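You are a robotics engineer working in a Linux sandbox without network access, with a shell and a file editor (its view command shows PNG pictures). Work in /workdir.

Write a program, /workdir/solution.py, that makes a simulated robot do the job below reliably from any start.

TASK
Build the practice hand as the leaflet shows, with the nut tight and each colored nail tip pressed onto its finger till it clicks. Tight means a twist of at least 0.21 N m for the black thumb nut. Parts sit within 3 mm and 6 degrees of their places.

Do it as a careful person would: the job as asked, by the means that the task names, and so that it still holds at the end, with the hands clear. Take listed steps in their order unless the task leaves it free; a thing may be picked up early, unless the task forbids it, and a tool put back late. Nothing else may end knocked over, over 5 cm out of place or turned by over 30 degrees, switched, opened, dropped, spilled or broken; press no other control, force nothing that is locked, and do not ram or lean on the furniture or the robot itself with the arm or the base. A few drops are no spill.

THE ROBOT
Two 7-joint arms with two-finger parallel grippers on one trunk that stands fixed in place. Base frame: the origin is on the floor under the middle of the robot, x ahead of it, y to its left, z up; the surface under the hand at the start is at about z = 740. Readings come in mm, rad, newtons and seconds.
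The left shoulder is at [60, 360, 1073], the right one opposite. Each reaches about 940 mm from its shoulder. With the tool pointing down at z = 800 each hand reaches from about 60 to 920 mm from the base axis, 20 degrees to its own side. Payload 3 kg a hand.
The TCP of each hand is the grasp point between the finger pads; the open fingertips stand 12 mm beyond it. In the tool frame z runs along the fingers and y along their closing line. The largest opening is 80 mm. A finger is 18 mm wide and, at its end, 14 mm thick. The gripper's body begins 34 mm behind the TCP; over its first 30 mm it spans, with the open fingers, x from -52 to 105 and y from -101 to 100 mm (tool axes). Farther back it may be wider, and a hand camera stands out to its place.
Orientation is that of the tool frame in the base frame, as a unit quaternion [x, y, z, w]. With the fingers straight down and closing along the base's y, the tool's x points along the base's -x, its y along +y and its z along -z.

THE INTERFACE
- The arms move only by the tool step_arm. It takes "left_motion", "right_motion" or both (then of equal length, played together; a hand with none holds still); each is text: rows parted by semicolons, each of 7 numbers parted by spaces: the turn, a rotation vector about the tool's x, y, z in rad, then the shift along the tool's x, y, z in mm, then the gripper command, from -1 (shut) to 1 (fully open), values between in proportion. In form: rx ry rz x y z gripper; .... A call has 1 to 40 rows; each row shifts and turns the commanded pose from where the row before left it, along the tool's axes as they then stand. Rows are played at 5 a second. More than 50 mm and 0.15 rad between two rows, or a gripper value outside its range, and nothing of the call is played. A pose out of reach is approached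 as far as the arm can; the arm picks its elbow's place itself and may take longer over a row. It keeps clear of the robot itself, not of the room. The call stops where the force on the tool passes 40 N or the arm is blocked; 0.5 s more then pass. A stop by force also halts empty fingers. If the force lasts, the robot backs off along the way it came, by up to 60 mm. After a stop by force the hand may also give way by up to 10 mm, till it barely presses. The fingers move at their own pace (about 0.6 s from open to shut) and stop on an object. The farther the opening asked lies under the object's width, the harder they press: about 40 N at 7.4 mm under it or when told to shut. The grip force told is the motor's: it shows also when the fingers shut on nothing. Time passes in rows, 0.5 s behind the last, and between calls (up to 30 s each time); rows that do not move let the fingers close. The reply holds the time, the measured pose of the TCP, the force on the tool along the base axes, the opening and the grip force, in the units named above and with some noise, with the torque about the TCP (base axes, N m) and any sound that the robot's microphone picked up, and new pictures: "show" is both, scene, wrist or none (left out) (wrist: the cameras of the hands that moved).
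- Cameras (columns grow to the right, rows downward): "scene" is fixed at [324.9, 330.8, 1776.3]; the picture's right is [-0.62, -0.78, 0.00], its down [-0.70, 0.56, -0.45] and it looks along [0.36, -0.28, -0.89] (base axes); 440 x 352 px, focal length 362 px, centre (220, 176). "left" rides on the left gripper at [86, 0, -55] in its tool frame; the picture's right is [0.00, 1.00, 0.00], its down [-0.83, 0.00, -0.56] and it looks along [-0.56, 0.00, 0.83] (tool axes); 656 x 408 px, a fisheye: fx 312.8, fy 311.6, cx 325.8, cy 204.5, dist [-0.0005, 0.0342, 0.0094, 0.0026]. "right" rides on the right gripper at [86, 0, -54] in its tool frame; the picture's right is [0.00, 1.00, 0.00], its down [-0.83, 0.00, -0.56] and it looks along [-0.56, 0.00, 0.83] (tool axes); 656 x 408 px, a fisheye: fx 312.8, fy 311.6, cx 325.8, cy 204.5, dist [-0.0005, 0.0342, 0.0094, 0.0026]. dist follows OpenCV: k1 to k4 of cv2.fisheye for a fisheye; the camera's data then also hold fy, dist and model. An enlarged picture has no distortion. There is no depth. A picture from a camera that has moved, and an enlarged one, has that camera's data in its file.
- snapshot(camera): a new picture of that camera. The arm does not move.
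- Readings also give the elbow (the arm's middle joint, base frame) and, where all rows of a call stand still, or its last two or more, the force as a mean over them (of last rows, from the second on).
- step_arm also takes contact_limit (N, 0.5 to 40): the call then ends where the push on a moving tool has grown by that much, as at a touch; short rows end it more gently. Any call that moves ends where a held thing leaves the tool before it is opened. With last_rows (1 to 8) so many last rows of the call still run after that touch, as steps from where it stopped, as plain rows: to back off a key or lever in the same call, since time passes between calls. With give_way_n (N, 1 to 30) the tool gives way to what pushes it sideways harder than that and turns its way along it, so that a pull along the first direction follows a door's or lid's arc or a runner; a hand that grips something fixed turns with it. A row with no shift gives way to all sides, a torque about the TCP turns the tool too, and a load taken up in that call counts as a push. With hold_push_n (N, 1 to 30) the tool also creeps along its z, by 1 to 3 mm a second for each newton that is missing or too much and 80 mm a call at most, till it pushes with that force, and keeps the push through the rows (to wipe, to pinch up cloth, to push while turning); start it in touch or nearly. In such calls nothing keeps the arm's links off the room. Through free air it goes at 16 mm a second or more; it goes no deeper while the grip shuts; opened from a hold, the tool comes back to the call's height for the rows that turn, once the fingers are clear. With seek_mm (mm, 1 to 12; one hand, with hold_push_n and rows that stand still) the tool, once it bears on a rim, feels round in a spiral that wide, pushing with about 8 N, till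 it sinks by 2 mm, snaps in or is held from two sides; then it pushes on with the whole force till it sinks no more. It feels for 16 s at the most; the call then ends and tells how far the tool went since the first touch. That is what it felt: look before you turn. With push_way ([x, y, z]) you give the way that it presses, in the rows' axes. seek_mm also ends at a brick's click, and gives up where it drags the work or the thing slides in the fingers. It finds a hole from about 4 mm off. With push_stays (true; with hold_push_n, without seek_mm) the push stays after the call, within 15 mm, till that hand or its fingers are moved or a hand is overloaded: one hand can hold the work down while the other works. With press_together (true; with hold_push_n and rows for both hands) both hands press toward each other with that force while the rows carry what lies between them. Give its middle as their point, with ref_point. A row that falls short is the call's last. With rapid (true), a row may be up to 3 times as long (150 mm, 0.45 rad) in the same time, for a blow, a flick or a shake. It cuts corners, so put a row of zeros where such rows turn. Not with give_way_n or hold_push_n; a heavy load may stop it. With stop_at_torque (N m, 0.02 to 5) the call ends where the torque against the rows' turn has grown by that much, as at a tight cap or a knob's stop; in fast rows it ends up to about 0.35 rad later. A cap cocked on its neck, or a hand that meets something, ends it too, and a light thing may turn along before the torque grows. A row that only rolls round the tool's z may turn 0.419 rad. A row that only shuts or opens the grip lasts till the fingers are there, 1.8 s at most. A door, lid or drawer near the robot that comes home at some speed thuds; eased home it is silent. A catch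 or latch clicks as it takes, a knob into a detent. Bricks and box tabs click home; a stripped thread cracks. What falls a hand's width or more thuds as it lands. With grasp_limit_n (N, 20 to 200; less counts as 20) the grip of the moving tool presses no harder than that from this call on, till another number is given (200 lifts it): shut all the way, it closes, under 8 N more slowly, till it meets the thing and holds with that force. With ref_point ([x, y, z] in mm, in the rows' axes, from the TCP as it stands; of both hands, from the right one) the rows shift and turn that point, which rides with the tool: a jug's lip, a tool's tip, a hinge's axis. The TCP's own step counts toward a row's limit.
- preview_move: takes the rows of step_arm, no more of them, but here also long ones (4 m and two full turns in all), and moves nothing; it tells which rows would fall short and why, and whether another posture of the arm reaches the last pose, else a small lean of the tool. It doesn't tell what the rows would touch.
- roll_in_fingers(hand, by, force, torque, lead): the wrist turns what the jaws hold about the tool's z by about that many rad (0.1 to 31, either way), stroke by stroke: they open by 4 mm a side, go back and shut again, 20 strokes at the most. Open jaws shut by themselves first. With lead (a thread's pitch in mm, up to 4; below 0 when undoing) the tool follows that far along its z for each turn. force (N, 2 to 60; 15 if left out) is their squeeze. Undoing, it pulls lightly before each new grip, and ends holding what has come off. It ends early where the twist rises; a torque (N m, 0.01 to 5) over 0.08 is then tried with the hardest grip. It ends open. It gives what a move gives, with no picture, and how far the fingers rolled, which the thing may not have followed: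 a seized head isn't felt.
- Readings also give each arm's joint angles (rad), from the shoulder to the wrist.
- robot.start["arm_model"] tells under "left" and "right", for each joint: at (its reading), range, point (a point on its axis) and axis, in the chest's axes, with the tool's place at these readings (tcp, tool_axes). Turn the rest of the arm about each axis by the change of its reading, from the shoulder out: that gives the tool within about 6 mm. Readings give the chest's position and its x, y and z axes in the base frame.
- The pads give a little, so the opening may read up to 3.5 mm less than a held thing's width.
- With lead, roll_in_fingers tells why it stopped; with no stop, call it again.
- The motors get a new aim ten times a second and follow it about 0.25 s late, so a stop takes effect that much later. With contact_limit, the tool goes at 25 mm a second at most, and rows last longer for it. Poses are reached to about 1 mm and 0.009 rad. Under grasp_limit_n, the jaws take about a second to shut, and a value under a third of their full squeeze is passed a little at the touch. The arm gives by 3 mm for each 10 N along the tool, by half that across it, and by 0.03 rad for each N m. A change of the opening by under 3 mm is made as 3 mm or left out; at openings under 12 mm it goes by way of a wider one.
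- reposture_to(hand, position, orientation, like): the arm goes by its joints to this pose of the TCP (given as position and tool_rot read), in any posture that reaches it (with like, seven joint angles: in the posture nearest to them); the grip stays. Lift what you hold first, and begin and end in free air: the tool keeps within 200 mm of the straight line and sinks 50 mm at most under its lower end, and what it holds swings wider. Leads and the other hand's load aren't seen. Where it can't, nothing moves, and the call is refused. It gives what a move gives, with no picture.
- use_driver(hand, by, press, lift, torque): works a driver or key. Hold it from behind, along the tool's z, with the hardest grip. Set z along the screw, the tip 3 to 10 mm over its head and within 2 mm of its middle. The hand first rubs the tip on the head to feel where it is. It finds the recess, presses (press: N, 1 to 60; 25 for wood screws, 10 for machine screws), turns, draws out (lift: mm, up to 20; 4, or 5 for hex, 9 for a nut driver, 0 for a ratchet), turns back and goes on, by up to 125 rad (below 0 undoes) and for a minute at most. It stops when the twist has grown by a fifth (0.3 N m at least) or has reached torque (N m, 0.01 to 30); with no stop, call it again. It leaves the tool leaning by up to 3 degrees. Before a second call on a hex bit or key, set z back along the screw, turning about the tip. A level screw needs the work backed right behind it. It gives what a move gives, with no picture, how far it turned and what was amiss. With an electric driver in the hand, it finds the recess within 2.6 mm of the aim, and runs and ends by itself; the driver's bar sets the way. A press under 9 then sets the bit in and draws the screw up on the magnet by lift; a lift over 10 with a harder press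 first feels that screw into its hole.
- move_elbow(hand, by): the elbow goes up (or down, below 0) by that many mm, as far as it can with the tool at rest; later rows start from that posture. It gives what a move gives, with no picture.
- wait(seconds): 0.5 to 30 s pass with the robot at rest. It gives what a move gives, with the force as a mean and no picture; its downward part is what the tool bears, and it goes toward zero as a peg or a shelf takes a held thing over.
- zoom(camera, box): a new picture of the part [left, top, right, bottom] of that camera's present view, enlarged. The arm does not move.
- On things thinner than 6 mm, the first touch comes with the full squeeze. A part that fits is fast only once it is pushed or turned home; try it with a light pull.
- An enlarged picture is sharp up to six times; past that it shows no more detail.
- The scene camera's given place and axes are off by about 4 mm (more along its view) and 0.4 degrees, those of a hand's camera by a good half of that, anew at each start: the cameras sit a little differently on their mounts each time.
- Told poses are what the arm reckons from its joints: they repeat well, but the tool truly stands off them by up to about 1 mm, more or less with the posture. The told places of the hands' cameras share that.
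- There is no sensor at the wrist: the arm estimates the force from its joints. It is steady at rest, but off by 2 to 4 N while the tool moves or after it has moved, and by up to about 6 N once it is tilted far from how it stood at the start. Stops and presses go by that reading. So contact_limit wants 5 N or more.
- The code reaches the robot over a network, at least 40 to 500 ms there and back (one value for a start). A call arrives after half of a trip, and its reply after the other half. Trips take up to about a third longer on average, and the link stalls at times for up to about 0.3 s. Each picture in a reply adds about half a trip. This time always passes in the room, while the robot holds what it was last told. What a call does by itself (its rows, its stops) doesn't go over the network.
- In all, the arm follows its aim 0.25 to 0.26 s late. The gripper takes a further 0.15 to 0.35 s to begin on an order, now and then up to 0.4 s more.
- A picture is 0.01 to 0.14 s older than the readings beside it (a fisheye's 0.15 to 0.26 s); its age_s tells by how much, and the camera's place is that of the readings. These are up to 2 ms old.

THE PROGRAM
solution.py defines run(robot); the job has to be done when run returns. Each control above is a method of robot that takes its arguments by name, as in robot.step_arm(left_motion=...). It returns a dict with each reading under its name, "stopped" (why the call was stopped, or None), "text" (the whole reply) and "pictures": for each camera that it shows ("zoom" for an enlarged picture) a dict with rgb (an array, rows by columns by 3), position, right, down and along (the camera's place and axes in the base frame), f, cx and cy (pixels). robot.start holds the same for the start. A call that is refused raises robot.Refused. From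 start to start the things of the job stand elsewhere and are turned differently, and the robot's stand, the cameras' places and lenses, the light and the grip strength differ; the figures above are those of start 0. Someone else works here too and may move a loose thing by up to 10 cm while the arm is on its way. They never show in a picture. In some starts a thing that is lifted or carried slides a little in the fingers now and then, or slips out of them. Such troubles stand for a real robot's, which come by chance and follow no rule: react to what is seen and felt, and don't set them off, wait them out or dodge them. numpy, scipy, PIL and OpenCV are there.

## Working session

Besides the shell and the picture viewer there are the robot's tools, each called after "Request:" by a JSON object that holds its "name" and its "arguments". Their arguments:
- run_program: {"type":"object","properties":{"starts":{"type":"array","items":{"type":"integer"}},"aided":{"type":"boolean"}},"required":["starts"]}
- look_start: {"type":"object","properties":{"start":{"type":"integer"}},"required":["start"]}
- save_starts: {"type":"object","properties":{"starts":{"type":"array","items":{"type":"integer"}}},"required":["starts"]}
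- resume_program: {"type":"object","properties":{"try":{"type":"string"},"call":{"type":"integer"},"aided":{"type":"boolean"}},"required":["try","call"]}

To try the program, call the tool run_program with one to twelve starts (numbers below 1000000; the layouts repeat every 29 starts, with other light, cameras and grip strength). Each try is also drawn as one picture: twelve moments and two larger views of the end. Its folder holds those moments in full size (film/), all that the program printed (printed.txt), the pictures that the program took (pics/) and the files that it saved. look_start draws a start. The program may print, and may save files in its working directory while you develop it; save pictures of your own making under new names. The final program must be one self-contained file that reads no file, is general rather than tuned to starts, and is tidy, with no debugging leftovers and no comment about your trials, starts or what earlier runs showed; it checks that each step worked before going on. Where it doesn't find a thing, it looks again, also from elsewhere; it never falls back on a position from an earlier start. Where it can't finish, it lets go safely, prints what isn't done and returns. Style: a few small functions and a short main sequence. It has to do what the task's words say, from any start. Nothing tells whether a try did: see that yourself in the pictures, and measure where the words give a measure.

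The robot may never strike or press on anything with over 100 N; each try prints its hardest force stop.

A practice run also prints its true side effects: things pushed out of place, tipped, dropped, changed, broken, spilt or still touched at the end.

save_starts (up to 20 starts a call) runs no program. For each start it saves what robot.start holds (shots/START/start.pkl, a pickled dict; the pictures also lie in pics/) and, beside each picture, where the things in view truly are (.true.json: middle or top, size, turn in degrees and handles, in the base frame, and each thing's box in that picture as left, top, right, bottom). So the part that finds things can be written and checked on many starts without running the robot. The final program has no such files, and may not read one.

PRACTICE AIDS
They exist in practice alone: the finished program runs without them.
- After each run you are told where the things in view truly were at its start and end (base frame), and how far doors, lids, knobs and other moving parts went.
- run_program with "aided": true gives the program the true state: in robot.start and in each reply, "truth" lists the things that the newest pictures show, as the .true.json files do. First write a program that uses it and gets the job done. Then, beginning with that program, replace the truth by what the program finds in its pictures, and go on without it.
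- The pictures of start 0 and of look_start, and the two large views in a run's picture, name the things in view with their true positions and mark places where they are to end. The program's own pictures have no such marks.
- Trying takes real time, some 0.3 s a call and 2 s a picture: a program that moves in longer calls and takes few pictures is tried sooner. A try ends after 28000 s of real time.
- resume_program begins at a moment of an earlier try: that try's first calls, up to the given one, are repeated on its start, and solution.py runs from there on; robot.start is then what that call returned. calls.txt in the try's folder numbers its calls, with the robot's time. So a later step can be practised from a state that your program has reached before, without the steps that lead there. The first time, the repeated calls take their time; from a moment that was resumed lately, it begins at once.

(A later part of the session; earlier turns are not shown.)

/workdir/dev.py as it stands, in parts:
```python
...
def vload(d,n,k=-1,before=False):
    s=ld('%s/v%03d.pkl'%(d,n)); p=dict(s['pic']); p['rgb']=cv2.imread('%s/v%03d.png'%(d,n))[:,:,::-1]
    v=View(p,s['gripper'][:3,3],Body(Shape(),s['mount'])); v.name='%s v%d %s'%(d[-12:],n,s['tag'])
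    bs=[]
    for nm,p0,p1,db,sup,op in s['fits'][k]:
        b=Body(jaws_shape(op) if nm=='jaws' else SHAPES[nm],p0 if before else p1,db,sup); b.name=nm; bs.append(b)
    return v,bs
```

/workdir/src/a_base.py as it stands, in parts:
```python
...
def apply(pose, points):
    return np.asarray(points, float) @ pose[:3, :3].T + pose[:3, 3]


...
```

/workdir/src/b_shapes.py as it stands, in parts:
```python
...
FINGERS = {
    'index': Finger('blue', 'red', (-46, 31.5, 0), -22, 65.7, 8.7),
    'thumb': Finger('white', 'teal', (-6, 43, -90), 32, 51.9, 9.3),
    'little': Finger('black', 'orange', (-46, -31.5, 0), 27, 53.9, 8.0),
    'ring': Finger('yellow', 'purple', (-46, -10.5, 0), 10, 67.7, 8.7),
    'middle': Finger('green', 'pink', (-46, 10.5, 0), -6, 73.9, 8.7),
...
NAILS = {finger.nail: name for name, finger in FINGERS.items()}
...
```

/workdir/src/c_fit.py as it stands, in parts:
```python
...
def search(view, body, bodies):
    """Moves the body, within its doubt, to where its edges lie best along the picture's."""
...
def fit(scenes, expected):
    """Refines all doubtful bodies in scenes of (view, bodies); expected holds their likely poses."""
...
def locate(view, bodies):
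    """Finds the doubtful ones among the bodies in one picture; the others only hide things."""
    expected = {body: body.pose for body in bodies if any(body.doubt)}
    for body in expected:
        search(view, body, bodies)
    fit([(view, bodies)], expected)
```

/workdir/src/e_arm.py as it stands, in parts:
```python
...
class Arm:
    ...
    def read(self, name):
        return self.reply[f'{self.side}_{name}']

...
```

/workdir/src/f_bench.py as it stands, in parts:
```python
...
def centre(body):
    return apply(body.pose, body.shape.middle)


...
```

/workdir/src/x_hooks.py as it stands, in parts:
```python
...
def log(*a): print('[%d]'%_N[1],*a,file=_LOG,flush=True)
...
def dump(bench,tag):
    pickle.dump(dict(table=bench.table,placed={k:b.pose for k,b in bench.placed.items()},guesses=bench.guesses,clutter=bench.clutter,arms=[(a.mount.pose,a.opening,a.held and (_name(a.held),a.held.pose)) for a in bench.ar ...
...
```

```bash
cd /workdir; cat > nailstat.py <<'E'
import re,sys,glob,numpy as np
for d in sorted(glob.glob('runs/%s*'%sys.argv[1])):
    L=open(d+'/log.txt').read().split('\n')
    for i,l in enumerate(L):
        m=re.search(r'lower (red|teal|orange|purple|pink) ([\d.]+) left \[(.*?)\] held \[(.*?)\]',l)
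        if m:
            left=np.array(m[3].split(),float); held=np.array(m[4].split(),float)
            z0=float(re.search(r't [\d.]+ \[(.*?)\]',L[i-1])[1].split(',')[2]); out=''
            circ=np.array(re.search(r'circled \[(.*?)\]',L[i-2])[1].split(),float) if 'circled' in L[i-2] else np.zeros(6)
            for k in L[i+1:i+4]:
                p=re.search(r"hold_push_n': (\d+)\} t [\d.]+ \[(.*?)\] F \[(.*?)\]",k)
                if not p: break
                out+=' | %sN z%.1f F%.0f %s'%(p[1],float(p[2].split(',')[2])-z0+left[2],float(p[3].split(',')[2]),'SNAP' if 'snap' in k else '')
            print(d[5:],m[1].ljust(6),m[2],'circ %5.1f %5.1f %5.1f'%tuple(circ[:3]),'left %5.1f %5.1f %5.1f'%tuple(left[:3]),'held %5.1f %5.1f'%(held[0],held[2]),out)
E
python3 nailstat.py 028
```

```text
028_start0 red    1.4 circ  -0.0   0.8   2.2 left   0.5   0.4   0.7 held   2.8 -12.8  | 13N z0.3 F13  | 18N z-0.8 F17 SNAP
028_start0 teal   1.4 circ  -0.2   0.5   1.2 left   0.1   0.9   0.9 held   2.9 -12.3  | 13N z-0.5 F14 SNAP
028_start0 orange 1.4 circ   0.4   0.3   1.7 left   0.7  -0.5   0.7 held   2.5 -12.9  | 13N z-1.4 F11 SNAP
028_start0 purple 1.4 circ  -0.6   0.2   2.4 left  -0.6   0.2   1.1 held   4.4 -14.0  | 13N z-0.1 F15  | 18N z-1.1 F18  | 22N z-3.2 F18 
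028_start0 purple 1.9 circ  -0.4   0.0   2.1 left  -0.3   0.7  -1.2 held   3.3 -13.6  | 13N z-4.6 F11  | 18N z-4.8 F17  | 22N z-5.0 F21 
028_start0 purple 1.4 circ   1.1  -0.5   1.9 left   0.9  -0.9   0.1 held   2.7 -13.4  | 13N z-0.9 F12 SNAP
028_start0 pink   1.4 circ   0.4   0.5   2.5 left   0.9  -0.0   1.5 held   2.5 -13.6  | 13N z0.4 F12 SNAP
028_start1 red    1.4 circ   1.0  -0.1   2.9 left   0.8  -0.2   0.8 held   2.5 -14.3  | 13N z0.4 F12  | 18N z-1.1 F20 SNAP
028_start1 teal   1.4 circ   0.5  -0.0   1.5 left   0.8   0.3   1.1 held   2.2 -15.1  | 13N z-0.8 F8 SNAP
028_start1 orange 1.4 circ   0.2   0.2   2.0 left   0.8   0.2   0.2 held   3.2 -13.9  | 13N z-1.2 F12 SNAP
028_start1 purple 1.4 circ  -0.3  -0.1   2.7 left  -0.3  -0.6   2.6 held   4.8 -15.0  | 13N z-1.4 F12 SNAP
028_start1 pink   1.4 circ  -0.2   0.1   1.8 left   0.1  -0.6   0.7 held   3.1 -14.1  | 13N z-0.4 F13 SNAP
028_start11 red    1.4 circ   0.3   0.6   1.9 left   0.4   0.1   0.8 held   3.2 -13.8  | 13N z-0.5 F13 SNAP
028_start11 teal   1.4 circ   0.1   0.3   0.9 left   0.6   0.8   0.6 held   2.3 -14.2  | 13N z0.3 F12  | 18N z-1.0 F18 SNAP
028_start11 orange 1.4 circ   0.8  -0.9   3.4 left   0.9  -1.5   3.4 held   2.7 -12.9  | 13N z3.4 F9  | 18N z-1.3 F15  | 22N z-1.5 F21 
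028_start11 orange 1.9 circ  -0.5  -0.9   4.5 left  -0.3  -1.2   4.3 held   9.9  -9.1  | 13N z3.5 F14  | 18N z2.7 F17  | 22N z2.5 F21 
028_start11 orange 2.4 circ  -0.1  -0.4   2.1 left   0.1  -0.7   1.0 held  10.3 -11.5  | 13N z1.9 F4  | 18N z1.6 F19  | 22N z1.8 F22 
028_start11 orange 1.4 circ  -0.1  -0.1   2.0 left   0.0  -0.4   0.7 held   2.8 -13.9  | 13N z0.5 F12  | 18N z-1.6 F16 SNAP
028_start11 purple 1.4 circ  -0.5  -0.5   2.1 left   0.4  -0.6  -0.2 held   3.8 -13.6  | 13N z-0.8 F12  | 18N z-2.1 F16 SNAP
028_start11 pink   1.4 circ  -0.1  -0.4   2.8 left   0.6  -0.7   2.1 held   2.7 -13.3  | 13N z1.6 F13  | 18N z0.8 F18 SNAP
028_start13 red    1.4 circ   0.6   0.3   2.1 left   0.6   0.3   1.6 held   1.0 -14.1  | 13N z1.1 F10  | 18N z0.1 F17 SNAP
028_start13 teal   1.4 circ   0.1  -0.1   1.7 left   0.6   0.4   1.4 held   2.5 -13.0  | 13N z0.7 F12  | 18N z-0.3 F19 SNAP
028_start13 orange 1.4 circ   0.8  -0.5   2.3 left   0.5  -0.9   1.2 held   1.9 -14.0  | 13N z-0.3 F12 SNAP
028_start13 purple 1.4 circ  -0.8  -0.5   2.2 left  -0.8  -0.5   0.9 held   2.7 -12.8  | 13N z0.7 F13  | 18N z-0.4 F18 SNAP
028_start15 red    1.4 circ  -0.1  -0.3   1.5 left   0.5  -0.6   0.3 held   2.8 -13.4  | 13N z-0.1 F12  | 18N z-1.2 F18 SNAP
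028_start15 teal   1.4 circ   0.6   0.3   1.4 left   1.0   0.8   1.0 held   2.3 -12.4  | 13N z0.8 F12  | 18N z-0.1 F18 SNAP
028_start15 orange 1.4 circ   0.5  -0.3   2.2 left   0.8  -0.6   1.2 held   2.6 -11.8  | 13N z0.9 F11  | 18N z-0.4 F18 SNAP
028_start15 purple 1.4 circ  -0.1   0.1   0.9 left   0.5  -0.4   0.7 held   2.6 -12.8  | 13N z-0.5 F13 SNAP
028_start15 pink   1.4 circ   1.1  -0.1   1.7 left   0.8   0.0   0.7 held   2.4 -13.9  | 13N z0.3 F13  | 18N z-0.8 F18 SNAP
028_start16 red    1.4 circ  -0.4   0.2   1.3 left   0.1  -0.1   0.8 held   1.9 -12.9  | 13N z0.7 F14  | 18N z-0.4 F18 SNAP
028_start16 teal   1.4 circ   0.8   0.2   1.4 left   0.9   0.1   1.1 held   2.7 -14.2  | 13N z-0.3 F13 SNAP
028_start16 orange 1.4 circ  -0.3  -0.2   2.5 left  -0.0  -0.8   1.0 held   4.5 -12.9  | 13N z-0.6 F12 SNAP
028_start16 purple 1.4 circ  -0.4  -0.3   1.7 left  -0.3  -0.9   1.4 held   2.4 -15.3  | 13N z0.2 F13 SNAP
028_start17 red    1.4 circ   0.7  -0.6   2.8 left   0.3  -0.6   1.6 held   2.1 -14.4  | 13N z1.1 F12  | 18N z0.0 F17 SNAP
028_start17 teal   1.4 circ  -0.2   0.9   1.4 left   0.1   1.3   1.1 held   3.1 -12.8  | 13N z0.1 F12 SNAP
028_start17 orange 1.4 circ  -0.1   0.2   3.3 left  -0.0   0.1   0.7 held   2.8 -14.2  | 13N z-0.6 F11 SNAP
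028_start17 purple 1.4 circ   0.2  -0.0   1.5 left  -0.4  -0.6   1.0 held   2.4 -12.9  | 13N z-0.8 F13 SNAP
028_start17 pink   1.4 circ   1.1  -0.3   3.0 left   1.1  -0.5   1.4 held   2.9 -13.0  | 13N z0.8 F12  | 18N z0.0 F18 SNAP
028_start18 red    1.4 circ  -0.6   0.0   2.1 left  -0.3  -0.4   0.6 held   2.5 -13.4  | 13N z0.3 F12  | 18N z-1.3 F18 SNAP
028_start18 teal   1.4 circ   0.5   0.5   2.4 left   0.6   1.0   1.0 held   2.4 -13.0  | 13N z-0.4 F13 SNAP
028_start18 orange 1.4 circ   1.0  -0.2   1.9 left   0.9  -1.1   0.9 held   2.9 -14.2  | 13N z0.5 F12  | 18N z-2.1 F17 SNAP
028_start18 purple 1.4 circ  -0.5   0.2   1.4 left  -0.2   0.4   0.6 held  -0.6 -15.4  | 13N z-0.7 F11  | 18N z-1.5 F17 SNAP
028_start18 pink   1.4 circ   0.5  -0.4   2.0 left   0.4  -0.8   1.0 held   2.5 -14.4  | 13N z-0.1 F14 SNAP
028_start19 red    1.4 circ  -0.8  -0.1   1.9 left  -0.3  -0.2   1.6 held   3.0 -13.2  | 13N z1.1 F13  | 18N z0.1 F18 SNAP
028_start19 teal   1.4 circ  -0.2   0.8   2.1 left   0.3   1.1   2.0 held   3.3 -13.1  | 13N z2.0 F13  | 18N z-2.3 F19 SNAP
028_start19 orange 1.4 circ  -0.0  -0.2   2.1 left  -0.1  -0.4   1.7 held   2.1 -13.9  | 13N z0.5 F13 SNAP
028_start19 purple 1.4 circ   0.1  -0.7   1.4 left   0.2  -1.1   1.1 held   3.3 -12.8  | 13N z-0.2 F13 SNAP
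028_start19 pink   1.4 circ   0.6  -0.7   2.0 left   0.6  -1.0   1.5 held   3.7 -11.7  | 13N z1.1 F13  | 18N z0.0 F18 SNAP
028_start2 red    1.4 circ   0.4   0.2   1.7 left   0.9   0.1   1.4 held   2.5 -12.7  | 13N z0.8 F14  | 18N z0.2 F20 SNAP
028_start2 teal   1.4 circ  -0.3   0.5   2.2 left  -0.0   0.7   2.3 held   3.4 -13.4  | 13N z1.6 F13  | 18N z0.5 F19 SNAP
028_start2 orange 1.4 circ   0.2   0.1   2.4 left   0.1   0.0   1.5 held   2.5 -13.7  | 13N z-0.0 F13 SNAP
028_start2 purple 1.4 circ  -0.4  -0.2   0.9 left   0.0  -0.9   0.5 held   3.4 -14.0  | 13N z0.3 F12  | 18N z-0.7 F19 SNAP
028_start2 pink   1.4 circ  -0.5   0.0   1.9 left  -0.0  -0.0   0.9 held   3.3 -12.7  | 13N z0.4 F13  | 18N z-0.4 F18 SNAP
028_start6 red    1.4 circ   0.1  -0.0   2.4 left   0.0  -0.0   2.3 held   3.5 -12.7  | 13N z2.3 F14  | 18N z1.9 F19  | 22N z-2.8 F16 
028_start6 red    1.9 circ   0.0   0.2   2.9 left   1.1   0.2  -0.1 held   2.9 -12.6  | 13N z-2.1 F12  | 18N z-2.4 F19  | 22N z-3.6 F22 SNAP
028_start6 teal   1.4 circ   1.1   0.9   1.6 left   1.1   0.9   1.3 held   2.4 -12.9  | 13N z0.8 F14  | 18N z-0.6 F19 SNAP
028_start6 orange 1.4 circ   0.6  -0.2   2.4 left   0.6  -0.7   0.7 held   2.5 -13.8  | 13N z0.3 F13  | 18N z-2.2 F17 SNAP
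028_start6 purple 1.4 circ   0.4  -0.1   1.3 left   0.5  -0.2   1.0 held   3.2 -12.3  | 13N z1.0 F11  | 18N z-0.4 F17 SNAP
028_start6 pink   1.4 circ   0.1  -0.2   2.6 left   0.7  -0.6   2.1 held   3.2 -13.7  | 13N z1.4 F12  | 18N z0.2 F18 SNAP
```

```bash
cd /workdir; python3 vv.py 028_start0 87 88 89 91; cat vv.py | head -40
```

```text
from dev import *
d='runs/'+sys.argv[1]; ns=[int(a) for a in sys.argv[2:] if a.isdigit()]
ims=[]
for n in ns:
    v,bs=vload(d,n); ims.append(draw(v,[] if 'raw' in sys.argv else bs))
show(ims,min(3,len(ns)) if len(ns)!=4 else 2,s=1 if len(ns)<3 or len(ns)==4 else .75)
```

View /workdir/v/m.png

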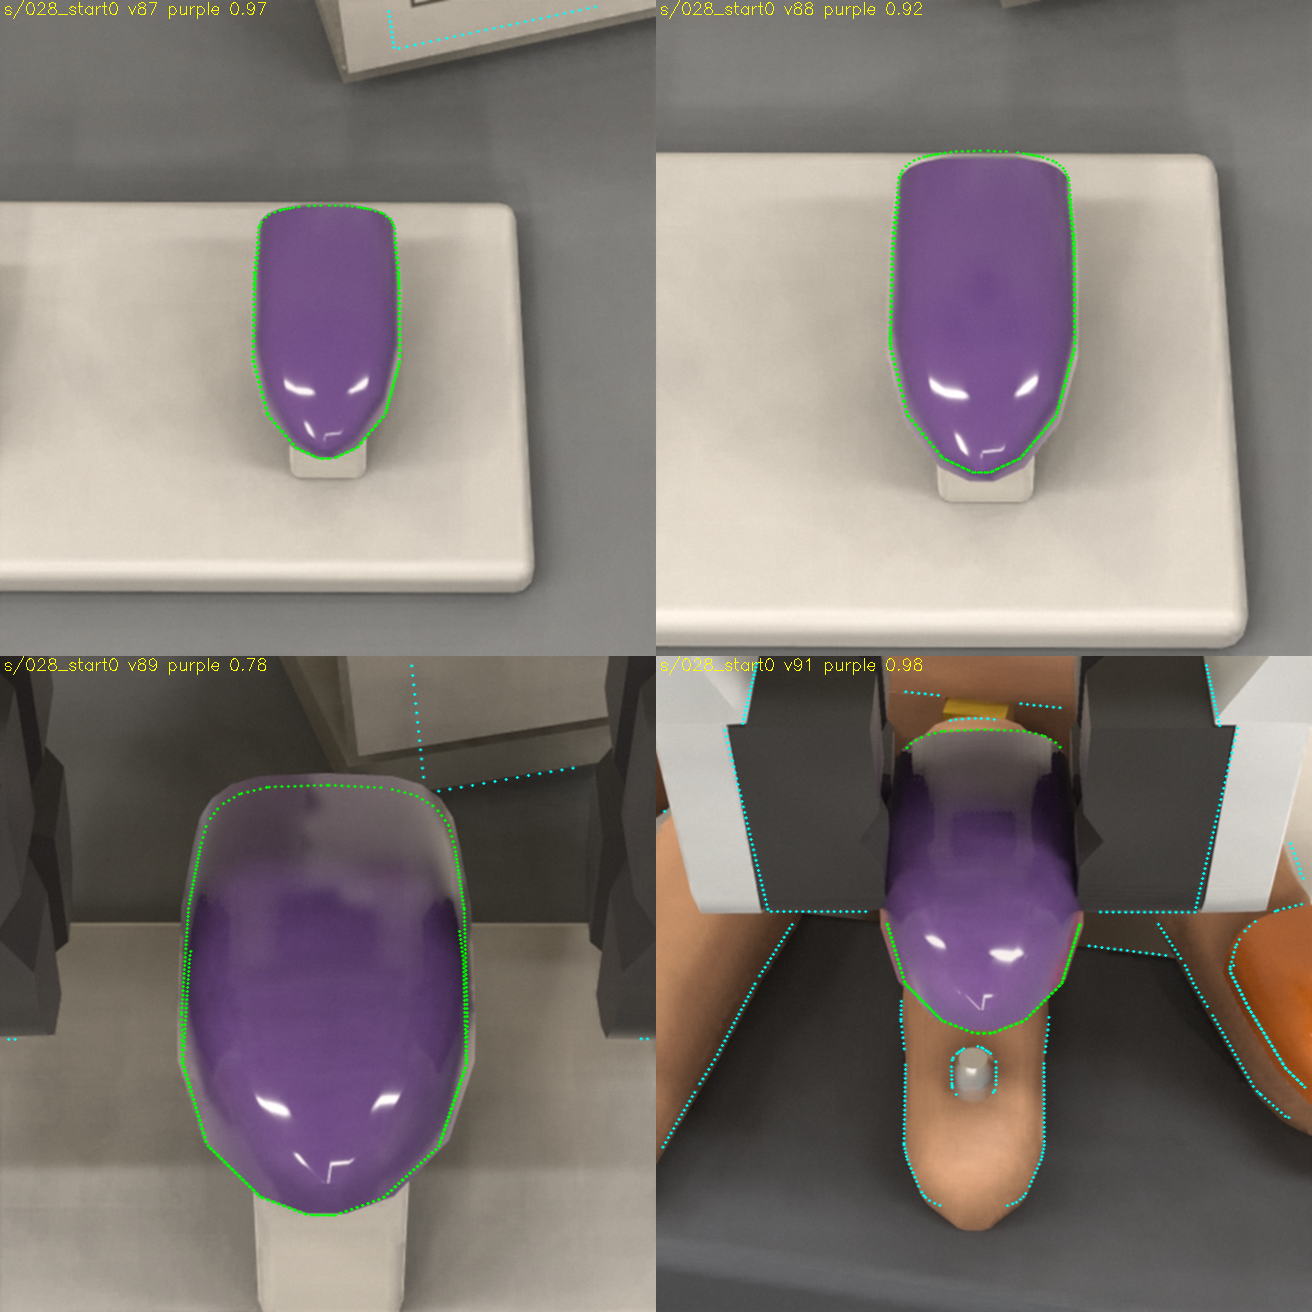

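```bash
cd /workdir; grep -h "lower [a-z]* [0-9]" runs/028_*/log.txt | awk '{print $3,$4}' | sort | uniq -c | awk '{printf "%s %s:%s  ",$2,$3,$1}'; echo; grep "lower \(palm\|cover\|nut\|index\|thumb\|little\|ring\|middle\) [0-9]" runs/028_*/log.txt | sed 's/  */ /g; s/runs.028_//; s/.log.txt//' | grep "nut\|cover\| 1.9 \| 2.4 " | cut -c1-170; grep "rolled" runs/028_*/log.txt | grep -v roll_in | sed 's/runs.028_//; s/.log.txt//' | cut -c1-80; cat dev.py
```

```text
cover 1.4:12  cover 1.9:1  index 1.4:12  little 1.4:12  middle 1.4:12  nut 1.4:12  nut 1.9:1  orange 1.4:12  orange 1.9:1  orange 2.4:1  palm 1.4:12  palm 1.9:2  pink 1.4:9  purple 1.4:12  purple 1.9:1  red 1.4:11  red 1.9:1  ring 1.4:12  teal 1.4:11  thumb 1.4:12  
start0:[230] lower cover 1.4 left [-0.28 0.46 1. 0.1 0.02 -0.13] held [ 31.59 0.13 -14.05 -2.08 0.13 -179.84]
start0:[251] lower nut 1.4 left [-0.31 0. 7.39 0.07 0.1 0.04] held [ -0.15 0.22 -14.01 1.26 -0.88 119.97]
start1:[291] lower cover 1.4 left [-0.79 0.04 1.02 0.01 0.01 0.5 ] held [ 31.43 0.24 -15.03 -1.92 0.18 -179.74]
start1:[316] lower nut 1.4 left [0.24 1.1 7.12 0.32 0.22 0.48] held [ -1.22 0.1 -14.92 -1.29 0.9 -159.99]
start11:[61] lower palm 1.9 left [-0.02 -0.03 -0.04 0.02 0.01 0.13] held [ 34. 0.01 -16.87 0.05 0.12 179.67]
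start11:[193] lower cover 1.4 left [-0.88 0.41 1.51 0.14 -0.07 0.03] held [ 32.16 -0.37 -13.55 2.32 0.3 178.88]
start11:[214] lower nut 1.4 left [-0.5 0.87 7.42 0. 0.05 -0.21] held [ 0.08 0. -14.97 -1.32 -0.24 -179.99]
start13:[179] lower cover 1.4 left [-1.23 0.12 1.13 -0.01 0.45 0. ] held [ 31.61 -0.11 -13.33 1.66 0.12 179.46]
start13:[200] lower nut 1.4 left [ 0.08 0.35 7.97 -0.05 -0. -0.13] held [ -0.34 0.08 -14.71 -1.56 0.31 -179.98]
start15:[59] lower palm 1.9 left [-0.01 0.43 0.18 0.1 0.15 -0.08] held [ 32.58 -0. -17.48 0.46 0.22 179.69]
start15:[246] lower cover 1.4 left [-0.32 0.07 2.5 0.15 0.15 0.26] held [ 30.82 0.14 -12.85 -2.16 0.18 -179.97]
start15:[256] lower cover 1.9 left [-0.38 0.04 0.71 -0.01 0.4 -0.16] held [ 31.17 0.18 -11.54 3.2 0.13 -179.9 ]
start15:[291] lower nut 1.4 left [-0.44 0.08 7.76 0.07 0.04 0.05] held [ -0.17 -0.11 -14.37 0.94 1.29 140.03]
start16:[308] lower cover 1.4 left [-0.77 0.34 1.31 -0.05 0.02 -0.22] held [ 32.19 -0.14 -13.17 2.22 -0.1 179.49]
start16:[329] lower nut 1.4 left [-1.07 0.49 8.04 0.23 0.3 0.13] held [ -1.04 0.05 -14.6 0.95 -0.03 179.99]
start17:[209] lower cover 1.4 left [-0.39 0.56 0.34 0.02 0.41 -0.16] held [ 31.7 -0.11 -13.03 2.5 -0.2 179.48]
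start17:[230] lower nut 1.4 left [ 0.16 -0.11 7.14 0.01 -0.19 -0.42] held [ 0.12 0.05 -16.07 0.93 0.04 100. ]
start18:[197] lower cover 1.4 left [-0.35 -0.4 1.16 0.06 0.39 0.28] held [ 31.47 -0.09 -12.36 2.24 -0.04 179.63]
start18:[232] lower nut 1.4 left [-0.12 0.12 7.95 0.14 -0.35 0.07] held [ -1.11 -0.05 -14.57 -1.18 1.06 -79.98]
start19:[165] lower cover 1.4 left [-0.65 0.33 0.93 -0.03 0.09 -0.2 ] held [ 32.53 0.15 -12.77 -2.55 -0.22 -179.85]
start19:[186] lower nut 1.4 left [-0.2 0.54 7.27 -0.4 0.36 0.07] held [ 0.52 -0.03 -15.48 -0.49 -0.23 -120. ]
start2:[229] lower cover 1.4 left [-1.03 0.57 0.6 -0.15 0.19 -0.22] held [ 31.75 -0.32 -13.69 2.14 0.33 179.06]
start2:[250] lower nut 1.4 left [-0.66 0.19 8.25 0.01 0.46 -0.06] held [ -0.48 -0.02 -15. 0.85 0.74 60.01]
start6:[226] lower cover 1.4 left [-0.73 0.29 0.64 0.08 0.13 -0.08] held [ 31.75 -0.14 -13.56 2.23 0.26 179.5 ]
start6:[247] lower nut 1.4 left [ 0.71 0.37 7.03 -0.1 0.09 0.16] held [ 0.94 0.06 -14.79 0.15 -0.34 159.98]
start7:[214] lower cover 1.4 left [-0.55 0.78 0.71 -0.03 0.15 -0.29] held [ 32.13 -0.06 -11.2 -3.4 0.25 179.5 ]
start7:[235] lower nut 1.4 left [ 0.81 -0.1 10.29 -0.04 -0.07 0.18] held [ -2.69 0.05 -14.09 1.93 0.15 179.99]
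start7:[243] lower nut 1.9 left [ 1.74 -0.6 7.09 0.04 0.02 -0.06] held [ -2.69 -0.16 -14.84 -18.66 -1.34 -178.94]
start0:[253] rolled 0.15 19.548 None
start0:[254] rolled 0.15 15.708 None
start0:[255] rolled 0.15 2.251 the twist at the wrist rose to the torque asked f
start0:[256] rolled 0.3 0.017 the twist at the wrist rose to the torque asked fo
start1:[318] rolled 0.15 17.802 None
start1:[319] rolled 0.15 15.533 None
start1:[320] rolled 0.15 4.084 the twist at the wrist rose to the torque asked f
start1:[321] rolled 0.3 0.035 the twist at the wrist rose to the torque asked fo
start11:[216] rolled 0.15 19.373 None
start11:[217] rolled 0.15 15.708 None
start11:[218] rolled 0.15 2.374 the twist at the wrist rose to the torque asked 
start11:[219] rolled 0.3 0.017 the twist at the wrist rose to the torque asked f
start13:[202] rolled 0.15 19.548 None
start13:[203] rolled 0.15 15.533 None
start13:[204] rolled 0.15 2.374 the twist at the wrist rose to the torque asked 
start13:[205] rolled 0.3 0.524 the twist at the wrist rose to the torque asked f
start15:[293] rolled 0.15 19.373 None
start15:[294] rolled 0.15 15.708 None
start15:[295] rolled 0.15 2.374 the twist at the wrist rose to the torque asked 
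start15:[296] rolled 0.3 0.035 the twist at the wrist rose to the torque asked f
start16:[331] rolled 0.15 19.373 None
start16:[332] rolled 0.15 15.708 None
start16:[333] rolled 0.15 2.356 the twist at the wrist rose to the torque asked 
start16:[334] rolled 0.3 0.017 the twist at the wrist rose to the torque asked f
start17:[232] rolled 0.15 19.548 None
start17:[233] rolled 0.15 15.708 None
start17:[234] rolled 0.15 2.374 the twist at the wrist rose to the torque asked 
start17:[235] rolled 0.3 0.035 the twist at the wrist rose to the torque asked f
start18:[234] rolled 0.15 19.548 None
start18:[235] rolled 0.15 15.708 None
start18:[236] rolled 0.15 2.339 the twist at the wrist rose to the torque asked 
start18:[237] rolled 0.3 0.035 the twist at the wrist rose to the torque asked f
start19:[188] rolled 0.15 19.373 None
start19:[189] rolled 0.15 15.708 None
start19:[190] rolled 0.15 2.356 the twist at the wrist rose to the torque asked 
start19:[191] rolled 0.3 0.192 the twist at the wrist rose to the torque asked f
start2:[252] rolled 0.15 19.373 None
start2:[253] rolled 0.15 15.708 None
start2:[254] rolled 0.15 2.269 the twist at the wrist rose to the torque asked f
start2:[255] rolled 0.3 0.035 the twist at the wrist rose to the torque asked fo
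start6:[249] rolled 0.15 19.373 None
start6:[250] rolled 0.15 15.708 None
start6:[251] rolled 0.15 2.374 the twist at the wrist rose to the torque asked f
start6:[252] rolled 0.3 0.175 the twist at the wrist rose to the torque asked fo
start7:[245] rolled 0.15 19.373 None
start7:[246] rolled 0.15 4.049 the twist at the wrist rose to the torque asked f
start7:[247] rolled 0.3 0.0 the jaws are shut, and hold nothing
start7:[248] rolled 0.27 0.0 the jaws are shut, and hold nothing
start7:[249] rolled 0.24 0.0 the jaws are shut, and hold nothing
start7:[250] rolled 0.15 0.0 the jaws are shut, and hold nothing
start7:[251] rolled 0.15 0.0 the jaws are shut, and hold nothing
start7:[252] rolled 0.15 0.0 the jaws are shut, and hold nothing
import glob,pickle,json,time,sys,os
for f in sorted(glob.glob('/workdir/src/[a-w]_*.py')): exec(compile(open(f).read(),f,'exec'))
np.set_printoptions(precision=2,suppress=True,linewidth=200)
def log(*a): pass
def truth(*a): pass
def ld(f): return pickle.load(open(f,'rb'))
def mk(f,mount=None):
    p=ld(f); v=View(p,p['pose'][:3,3] if 'pose' in p else p['tcp'],mount or Body(None,CAMERA.copy())); v.name=f; return v
def draw(v,bodies,marks=False):
    im=np.ascontiguousarray(np.asarray(v.picture['rgb'])[:,:,::-1]).copy()
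    for b in bodies:
        if not (b.shape.lines or b.shape.solids): continue
        for u in v.pixels(apply(b.pose,edges(v,b,bodies)[0])): cv2.circle(im,(int(u[0]*16),int(u[1]*16)),14,(0,255,0) if any(b.doubt) else (255,255,0),-1,cv2.LINE_AA,4)
    im=im[::-1,::-1].copy(); cv2.putText(im,getattr(v,'name','')[-30:]+' '+' '.join('%.2f'%b.support for b in bodies if any(b.doubt)),(3,14),0,.55,(0,255,255),1); return im
def show(ims,cols=3,f='v/m.png',s=1):
    H=max(i.shape[0] for i in ims);W=max(i.shape[1] for i in ims)
    M=np.zeros((H*((len(ims)+cols-1)//cols),W*cols,3),np.uint8)
    for k,i in enumerate(ims): M[k//cols*H:k//cols*H+i.shape[0],k%cols*W:k%cols*W+i.shape[1]]=i
    cv2.imwrite(f,cv2.resize(M,None,fx=s,fy=s,interpolation=cv2.INTER_AREA))
TN={'palm':'practice hand palm','cover':'practice hand cover','nut':'black thumb nut','thumb':'practice thumb',**{k:'practice %s finger'%k for k in('index','middle','ring','little')},**{c:c+' nail tip' for c in NAILS}}
def true_pose(T,n):
    t=T[TN[n]]; c=t['centre']; yaw=t['yaw']+90; s=SHAPES[n]; V=np.vstack(s.solids+s.blocks); m=(V.min(0)+V.max(0))/2
    return frame(c[0],c[1],758 if n in NAILS else 740,rz=yaw)@frame(-m[0],-m[1])
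def jawmount(d,s):
    v=mk(d+'/jawz_%s.pkl'%s); b=Body(jaws_shape(v.picture['width']),v.gripper.copy(),(3,3,3,.01,.01,.01)); locate(v,[b]); return Body(None,inv(b.pose)@v.gripper@CAMERA)
def pic(f,mount=None):
    """View from a run's pics/NNN_x.png"""
    p=json.load(open(f[:-4]+'.json')); p['rgb']=cv2.imread(f)[:,:,::-1]
    cam=np.eye(4); cam[:3,:3]=Rotation.from_matrix(np.column_stack([p[a] for a in('right','down','along')])).as_matrix(); cam[:3,3]=p['position']
    v=View(p,(cam@inv(CAMERA))[:3,3],Body(None,CAMERA.copy() if mount is None else mount)); v.name=f; return v
def bench_from(f,start=5):
    s=ld(f)
    class R: pass
    R.start=ld('shots/%d/start.pkl'%start)
    b=Bench(R); b.table=s['table']; b.placed={k:Body(SHAPES[k],p) for k,p in s['placed'].items()}; b.guesses=s['guesses']; b.clutter=s['clutter']
    for a,(m,o,h) in zip(b.arms,s['arms']): a.mount.pose=m; a.opening=o; a.held=h and Body(SHAPES[h[0]],h[1])
    return b
def vload(d,n,k=-1,before=False):
    s=ld('%s/v%03d.pkl'%(d,n)); p=dict(s['pic']); p['rgb']=cv2.imread('%s/v%03d.png'%(d,n))[:,:,::-1]
    v=View(p,s['gripper'][:3,3],Body(Shape(),s['mount'])); v.name='%s v%d %s'%(d[-12:],n,s['tag'])
    bs=[]
    for nm,p0,p1,db,sup,op in s['fits'][k]:
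        b=Body(jaws_shape(op) if nm=='jaws' else SHAPES[nm],p0 if before else p1,db,sup); b.name=nm; bs.append(b)
    return v,bs
```

```bash
cd /workdir; cat > t14.py <<'E'
from dev import *
import re
from multiprocessing import Pool
def job(d):
    out=[]; L=open(d+'/log.txt').read().split('\n')
    for i,l in enumerate(L):
        if ' joint ' not in l: continue
        k=max(j for j in range(i) if ' fit v' in L[j]); n=int(re.search(r'fit v(\d+)',L[k])[1])
        v1,b1=vload(d,n,0,True); v2,b2=vload(d,n+1,0); p0=b1[0].pose; old=b2[0].pose; name=b1[0].name
        if 'TRUTH' not in L[i+1]: continue
        err=np.array(re.search(r'mine-true \[(.*?)\]',L[i+1])[1].split(),float)
        part=b1[0]; b2[0]=part; sc=[(v1,b1),(v2,b2)]; res=[]
        for mode in range(3):
            part.pose=p0
            if mode==1: fit(sc[:1],{part:p0})
            else: locate(v1,b1)
            s1=part.support
            if mode==2: e=part.pose; search(v2,part,b2); fit(sc,{part:e})
            else: fit(sc,{part:part.pose})
            res.append((s1,part.support,err+centre(part)-apply(old,part.shape.middle)))
        s=[r[1] for r in res]; dif=max(norm(r[2]-res[0][2]) for r in res)
        if dif>.5: out.append('%s v%d %-7s'%(d[5:],n,name)+' | '.join('%.2f %.2f %s'%r for r in res))
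    return out
if __name__=='__main__':
    for o in Pool(2).imap(job,sorted(glob.glob('runs/028_*'))):
        print('\n'.join(o),flush=True)
E
time OMP_NUM_THREADS=1 python3 t14.py
```

```text
028_start0 v26 thumb  0.94 0.46 [-71.12  48.71   0.91] | 0.94 0.45 [-71.1   48.71   0.88] | 0.94 0.13 [-71.97  53.82   1.34]
028_start0 v34 thumb  0.93 0.57 [-0.6   1.35  1.41] | 0.45 0.51 [ 0.62 -0.29 -0.75] | 0.93 0.62 [-1.44  1.23  0.32]
028_start0 v88 purple 0.92 0.78 [ 1.61 -0.01 -1.91] | 0.98 0.93 [-0.08 -0.16 -0.1 ] | 0.92 0.94 [-0.04 -0.16 -0.15]
028_start1 v8 thumb  0.95 0.94 [ 1.02 -1.4   0.85] | 0.43 0.38 [-0.96 -0.95  0.19] | 0.95 0.94 [ 1.02 -1.4   0.85]
028_start1 v33 index  0.97 0.76 [ 0.35 -0.4   0.48] | 0.47 0.47 [-1.43 -1.23  0.19] | 0.97 0.76 [ 0.35 -0.4   0.48]
028_start1 v71 cover  0.84 0.52 [ 0.11  0.53 -0.07] | 0.84 0.52 [ 0.11  0.53 -0.07] | 0.84 0.45 [0.26 0.33 0.39]
028_start1 v102 orange 1.00 0.80 [-0.25 -0.24  0.37] | 0.42 0.43 [-1.36 -0.59  1.03] | 1.00 0.93 [-0.18  0.04 -0.13]
028_start1 v109 orange 1.00 0.98 [ 1.4  -0.5  -0.21] | 0.79 0.78 [-0.34 -0.67  0.43] | 1.00 0.98 [ 1.4  -0.5  -0.21]
028_start1 v115 purple 1.00 0.62 [-1.26  2.    0.5 ] | 0.55 0.64 [-1.37  0.49  0.16] | 1.00 0.75 [-0.82  0.44  0.24]
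028_start1 v119 purple 1.00 0.76 [-0.87  0.76 -0.59] | 1.00 0.75 [-0.86  0.76 -0.61] | 1.00 0.87 [ 0.23  0.5  -0.13]
028_start11 v33 little 0.99 0.63 [-1.46  1.27 -0.96] | 0.46 0.41 [-3.19  1.23 -0.42] | 0.99 0.60 [-1.71  0.38 -0.55]
028_start11 v57 nut    0.80 0.61 [-0.23 -0.5   0.62] | 0.81 0.61 [-0.23 -0.5   0.62] | 0.80 0.69 [-0.19 -1.07  0.64]
028_start11 v63 red    1.00 0.77 [ 0.03 -1.39  0.15] | 1.00 0.77 [ 0.04 -1.39  0.13] | 1.00 0.87 [-0.04 -1.26  0.67]
028_start11 v69 teal   0.93 0.69 [-0.02 -1.28  0.03] | 1.00 0.85 [-0.12 -1.09  0.49] | 0.93 0.87 [-0.08 -1.07  0.44]
028_start11 v85 orange 0.97 0.60 [-1.48 -2.34  2.67] | 0.34 0.25 [-1.36  0.5   0.22] | 0.97 0.73 [-1.64 -2.15  1.32]
028_start11 v98 purple 0.97 0.77 [-0.61 -0.56 -0.44] | 0.98 0.77 [-0.49 -0.58 -0.64] | 0.97 0.89 [-0.88 -0.59  0.39]
028_start11 v104 pink   1.00 0.72 [-0.48 -1.09  1.15] | 1.00 0.74 [-0.43 -1.09  1.06] | 1.00 0.88 [-0.02 -0.96  0.47]
028_start13 v54 nut    0.80 0.57 [-1.02 -0.02  0.41] | 0.74 0.55 [-0.92 -0.01  0.24] | 0.80 0.62 [-0.04 -0.79  0.11]
028_start13 v60 red    1.00 0.73 [-0.79 -1.56 -0.04] | 1.00 0.74 [-0.77 -1.56 -0.07] | 1.00 0.84 [-0.31 -1.59 -0.78]
028_start13 v66 teal   0.99 0.84 [-0.74 -0.73 -0.62] | 1.00 0.85 [-0.74 -0.74 -0.63] | 0.99 0.92 [-1.02 -0.54  0.08]

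028_start16 v92 red    1.00 1.00 [-0.63 -0.05  0.37] | 1.00 1.00 [-0.63 -0.05  0.37] | 1.00 0.79 [ 1.08  0.08 -1.12]
028_start16 v152 pink   0.98 0.56 [-0.65  0.6   0.81] | 0.98 0.56 [-0.65  0.59  0.8 ] | 0.98 0.91 [-0.67 -0.32 -0.8 ]
028_start16 v160 pink   1.00 0.60 [-0.43  0.72  0.59] | 1.00 0.60 [-0.43  0.72  0.6 ] | 1.00 0.99 [-0.51  0.09 -0.5 ]
028_start17 v20 thumb  0.99 0.45 [58.01 -0.22  0.44] | 0.99 0.45 [58.01 -0.22  0.44] | 0.99 0.16 [59.22  6.22  1.09]
028_start18 v81 red    0.99 0.95 [1.27 0.8  0.37] | 0.58 0.60 [ 0.68 -0.09 -0.04] | 0.99 0.95 [1.27 0.8  0.37]
028_start19 v32 ring   0.98 0.88 [0.64 0.02 0.57] | 0.98 0.88 [0.64 0.02 0.57] | 0.98 0.88 [1.05 0.37 0.22]
028_start19 v38 middle 0.98 0.82 [-0.02 -0.61  0.55] | 0.98 0.82 [-0.02 -0.61  0.56] | 0.98 0.86 [ 0.08 -1.11  0.05]
028_start19 v44 cover  0.71 0.58 [0.14 0.12 0.84] | 0.71 0.58 [0.14 0.12 0.83] | 0.71 0.64 [ 0.13 -0.09  1.32]
028_start19 v62 teal   0.95 0.81 [ 0.99  0.44 -1.63] | 0.99 0.79 [-0.59  0.49 -0.21] | 0.95 0.89 [-0.48  0.73  0.27]
028_start19 v80 pink   1.00 0.85 [-2.58  0.86  1.51] | 0.93 0.82 [-2.09  0.79  0.38] | 1.00 0.95 [-1.5   0.58  0.91]
028_start2 v25 thumb  0.99 0.48 [ 59.75 -18.38   0.77] | 0.99 0.49 [ 59.75 -18.38   0.77] | 0.99 0.13 [ 61.61 -23.14   0.1 ]
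028_start2 v45 ring   0.98 0.81 [-0.12 -0.77  0.61] | 0.93 0.81 [-0.12 -0.77  0.62] | 0.98 0.86 [-0.6  -1.01  0.32]
028_start6 v13 palm   0.98 0.58 [-0.78 -0.71 -1.48] | 0.98 0.58 [-0.78 -0.71 -1.49] | 0.98 0.62 [ 0.31 -0.54 -0.37]
028_start6 v39 little 0.99 0.57 [ 0.29 -0.29  1.03] | 0.99 0.56 [ 0.29 -0.29  1.03] | 0.99 0.65 [1.19 0.35 0.06]
028_start6 v49 ring   0.98 0.73 [-1.36  0.32  1.31] | 0.98 0.73 [-1.36  0.32  1.4 ] | 0.98 0.77 [-1.41  0.42  0.44]
028_start6 v73 red    0.99 0.76 [-1.59 -0.51 -1.38] | 0.99 0.76 [-1.59 -0.51 -1.37] | 0.99 0.84 [-0.83 -0.52 -0.6 ]
028_start6 v99 pink   1.00 0.91 [-1.6   0.31  0.42] | 1.00 0.89 [-1.86  0.33  0.91] | 1.00 0.91 [-1.59  0.31  0.37]
028_start7 v36 little 0.99 0.66 [-0.88  0.18  1.07] | 0.99 0.66 [-0.88  0.18  1.07] | 0.99 0.62 [-0.3  -0.23  0.54]
real	1m35.527s
user	3m1.215s
sys	0m3.560s
```

```bash
cd /workdir; cat > t14.py <<'E'
from dev import *
import re
from multiprocessing import Pool
def job(d):
    out=[]; L=open(d+'/log.txt').read().split('\n')
    for i,l in enumerate(L):
        if ' joint ' not in l: continue
        k=max(j for j in range(i) if ' fit v' in L[j]); n=int(re.search(r'fit v(\d+)',L[k])[1])
        v1,b1=vload(d,n,0); v2,b2=vload(d,n+1,0); p0=b1[0].pose; old=b2[0].pose; name=b1[0].name
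        if 'TRUTH' not in L[i+1]: continue
        err=np.array(re.search(r'mine-true \[(.*?)\]',L[i+1])[1].split(),float)
        part=b1[0]; s1=part.support; b2[0]=part; sc=[(v1,b1),(v2,b2)]; res=[]
        E=lambda: err+centre(part)-apply(old,part.shape.middle)
        fit(sc,{part:p0}); res.append((part.support,E()))
        part.pose=p0; locate(v2,b2); res.append((part.support,E()))
        fit(sc,{part:p0}); res.append((part.support,E()))
        out.append((d[5:],n,name,s1,res))
    return out
if __name__=='__main__':
    R=sum(Pool(2).map(job,sorted(glob.glob('runs/028_*')+glob.glob('runs/026_start4')+glob.glob('runs/026_start14')+glob.glob('runs/026_start17')),1),[])
    pickle.dump(R,open('t14.pkl','wb'))
    for d,n,name,s1,res in sorted(R,key=lambda r:r[4][1][0])[:32]: print(d,n,name.ljust(7),'%.2f'%s1,' | '.join('%.2f %s'%r for r in res))
    for kind in (NAILS,FINGERS,('palm','cover'),('nut',)):
        r=[x[4] for x in R if x[2] in kind and norm(x[4][0][1])<10]
        e=np.array([[y[1] for y in x]+[max(x[0],x[2],key=lambda y:y[0])[1]] for x in r]); print(list(kind)[0],len(r)); print(e.std(0))
E
time OMP_NUM_THREADS=1 python3 t14.py
```

```text
026_start14 47 middle  0.98 0.47 [ 70.59 -11.03   2.25] | 0.05 [ 71.56 -15.44   2.63] | 0.12 [ 70.97 -15.09   2.66]
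028_start17 20 thumb   0.99 0.45 [58.01 -0.22  0.44] | 0.06 [61.22  2.77  0.86] | 0.15 [61.3   3.08  0.49]
026_start4 22 index   0.97 0.49 [-63.01 -56.73   1.08] | 0.09 [-57.37 -52.41   0.31] | 0.12 [-58.02 -51.72   0.95]
028_start0 26 thumb   0.94 0.46 [-71.12  48.71   0.91] | 0.10 [-71.29  54.05   1.01] | 0.12 [-71.42  53.71   1.14]
028_start2 25 thumb   0.99 0.48 [ 59.75 -18.38   0.77] | 0.10 [ 61.82 -23.49   0.13] | 0.15 [ 62.15 -23.09   0.36]
026_start14 57 cover   0.82 0.62 [ 0.09 -0.16  0.13] | 0.60 [ 0.11 -0.96  0.98] | 0.63 [ 0.05 -0.29  0.35]
028_start15 63 cover   0.83 0.67 [ 0.45 -0.87  0.58] | 0.63 [ 0.63 -0.85  0.51] | 0.67 [ 0.45 -0.87  0.58]
028_start11 51 cover   0.78 0.71 [ 1.   -0.74  1.02] | 0.65 [ 0.66 -1.05  0.75] | 0.71 [ 1.   -0.74  1.02]
028_start1 74 cover   0.81 0.70 [ 0.58  0.19 -0.1 ] | 0.66 [ 0.51  0.19 -0.07] | 0.70 [ 0.58  0.19 -0.1 ]
028_start17 55 cover   0.79 0.72 [-0.01 -0.36  0.59] | 0.66 [ 0.16 -0.18  0.46] | 0.72 [-0.01 -0.36  0.59]
028_start2 60 cover   0.70 0.73 [ 0.09 -0.22  0.48] | 0.67 [ 0.27 -0.5   0.36] | 0.74 [ 0.09 -0.22  0.48]
026_start4 59 cover   0.81 0.67 [-0.03 -0.84  0.25] | 0.67 [ 0.13 -0.17 -0.05] | 0.67 [-0.03 -0.84  0.25]
026_start17 74 cover   0.77 0.73 [-0.13  0.08  0.67] | 0.67 [-0.14  0.25  0.61] | 0.73 [-0.13  0.08  0.67]
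028_start0 58 cover   0.71 0.67 [ 0.32 -0.05  0.5 ] | 0.67 [ 0.59 -0.23  0.4 ] | 0.67 [ 0.32 -0.05  0.5 ]
028_start19 44 cover   0.71 0.58 [0.14 0.12 0.84] | 0.67 [0.18 1.08 0.81] | 0.64 [ 0.13 -0.09  1.32]
028_start16 80 cover   0.74 0.73 [-0.33  0.39  0.36] | 0.67 [-0.19  0.5   0.2 ] | 0.73 [-0.33  0.39  0.36]
028_start18 52 cover   0.80 0.73 [0.05 0.36 0.33] | 0.70 [0.15 0.31 0.39] | 0.74 [0.05 0.36 0.33]
026_start17 50 middle  0.80 0.72 [-0.42  0.92  0.66] | 0.71 [-0.6   1.26  0.68] | 0.72 [-0.42  0.92  0.66]
028_start16 77 cover   0.91 0.59 [ 0.16 -0.29  0.37] | 0.71 [ 0.05 -0.42  0.4 ] | 0.59 [ 0.16 -0.29  0.37]
028_start6 61 cover   0.83 0.79 [ 0.21 -0.47  0.08] | 0.71 [ 0.32 -0.42  0.14] | 0.79 [ 0.21 -0.47  0.08]
028_start7 58 cover   0.76 0.73 [-0.16  0.45  0.32] | 0.72 [-0.37  0.37  0.17] | 0.74 [-0.16  0.45  0.32]
028_start17 52 cover   0.84 0.75 [0.49 0.28 0.32] | 0.73 [0.45 0.16 0.34] | 0.75 [0.49 0.28 0.32]
026_start17 127 pink    0.98 0.69 [-0.58 -0.11 -0.06] | 0.73 [-1.62 -0.56  0.24] | 0.63 [-1.47 -0.45  0.1 ]
028_start13 48 cover   0.86 0.78 [ 0.39 -1.39  0.02] | 0.74 [ 0.67 -1.28  0.15] | 0.77 [ 0.39 -1.39  0.02]
026_start17 71 cover   0.85 0.74 [0.58 0.13 0.47] | 0.75 [0.58 0.06 0.43] | 0.75 [0.58 0.13 0.47]
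028_start1 71 cover   0.84 0.52 [ 0.11  0.53 -0.07] | 0.76 [0.66 0.36 0.7 ] | 0.45 [0.3  0.31 0.47]
028_start18 49 cover   0.84 0.76 [ 0.28 -0.08  0.69] | 0.77 [ 0.36 -0.08  0.65] | 0.76 [ 0.28 -0.08  0.69]
026_start4 56 cover   0.84 0.65 [-0.3  -0.15  0.44] | 0.77 [-0.24 -0.19  0.39] | 0.64 [-0.3  -0.15  0.44]
026_start17 110 purple  1.00 0.81 [-0.78 -0.27  0.14] | 0.79 [-1.62 -0.34  0.16] | 0.73 [-0.32 -0.21 -0.59]
026_start17 150 pink    0.93 0.85 [-0.69 -1.37  0.75] | 0.80 [-0.56 -1.22  0.95] | 0.81 [-0.74 -1.44  0.95]
026_start17 146 pink    0.93 0.83 [-1.05 -1.74  0.62] | 0.81 [-0.91 -1.61  0.65] | 0.84 [-1.05 -1.74  0.63]
026_start17 142 pink    0.95 0.81 [-0.88 -0.86  0.17] | 0.82 [-1.47 -1.57  0.63] | 0.82 [-0.94 -0.94  0.27]
red 100
[[0.61 0.67 0.59]
 [0.55 0.66 0.44]
 [0.54 0.6  0.48]
 [0.53 0.6  0.48]]
index 112
[[0.8  0.89 0.46]
 [0.87 0.96 0.35]
 [0.82 0.9  0.42]
 [0.82 0.9  0.44]]
palm 41
[[0.41 0.53 0.53]
 [0.38 0.51 0.5 ]
 [0.39 0.52 0.5 ]
 [0.39 0.52 0.5 ]]
nut 18
[[0.65 0.63 0.62]
 [0.34 0.7  0.58]
 [0.57 0.68 0.63]
 [0.58 0.68 0.63]]
real	1m6.795s
user	2m7.377s
sys	0m2.026s
```

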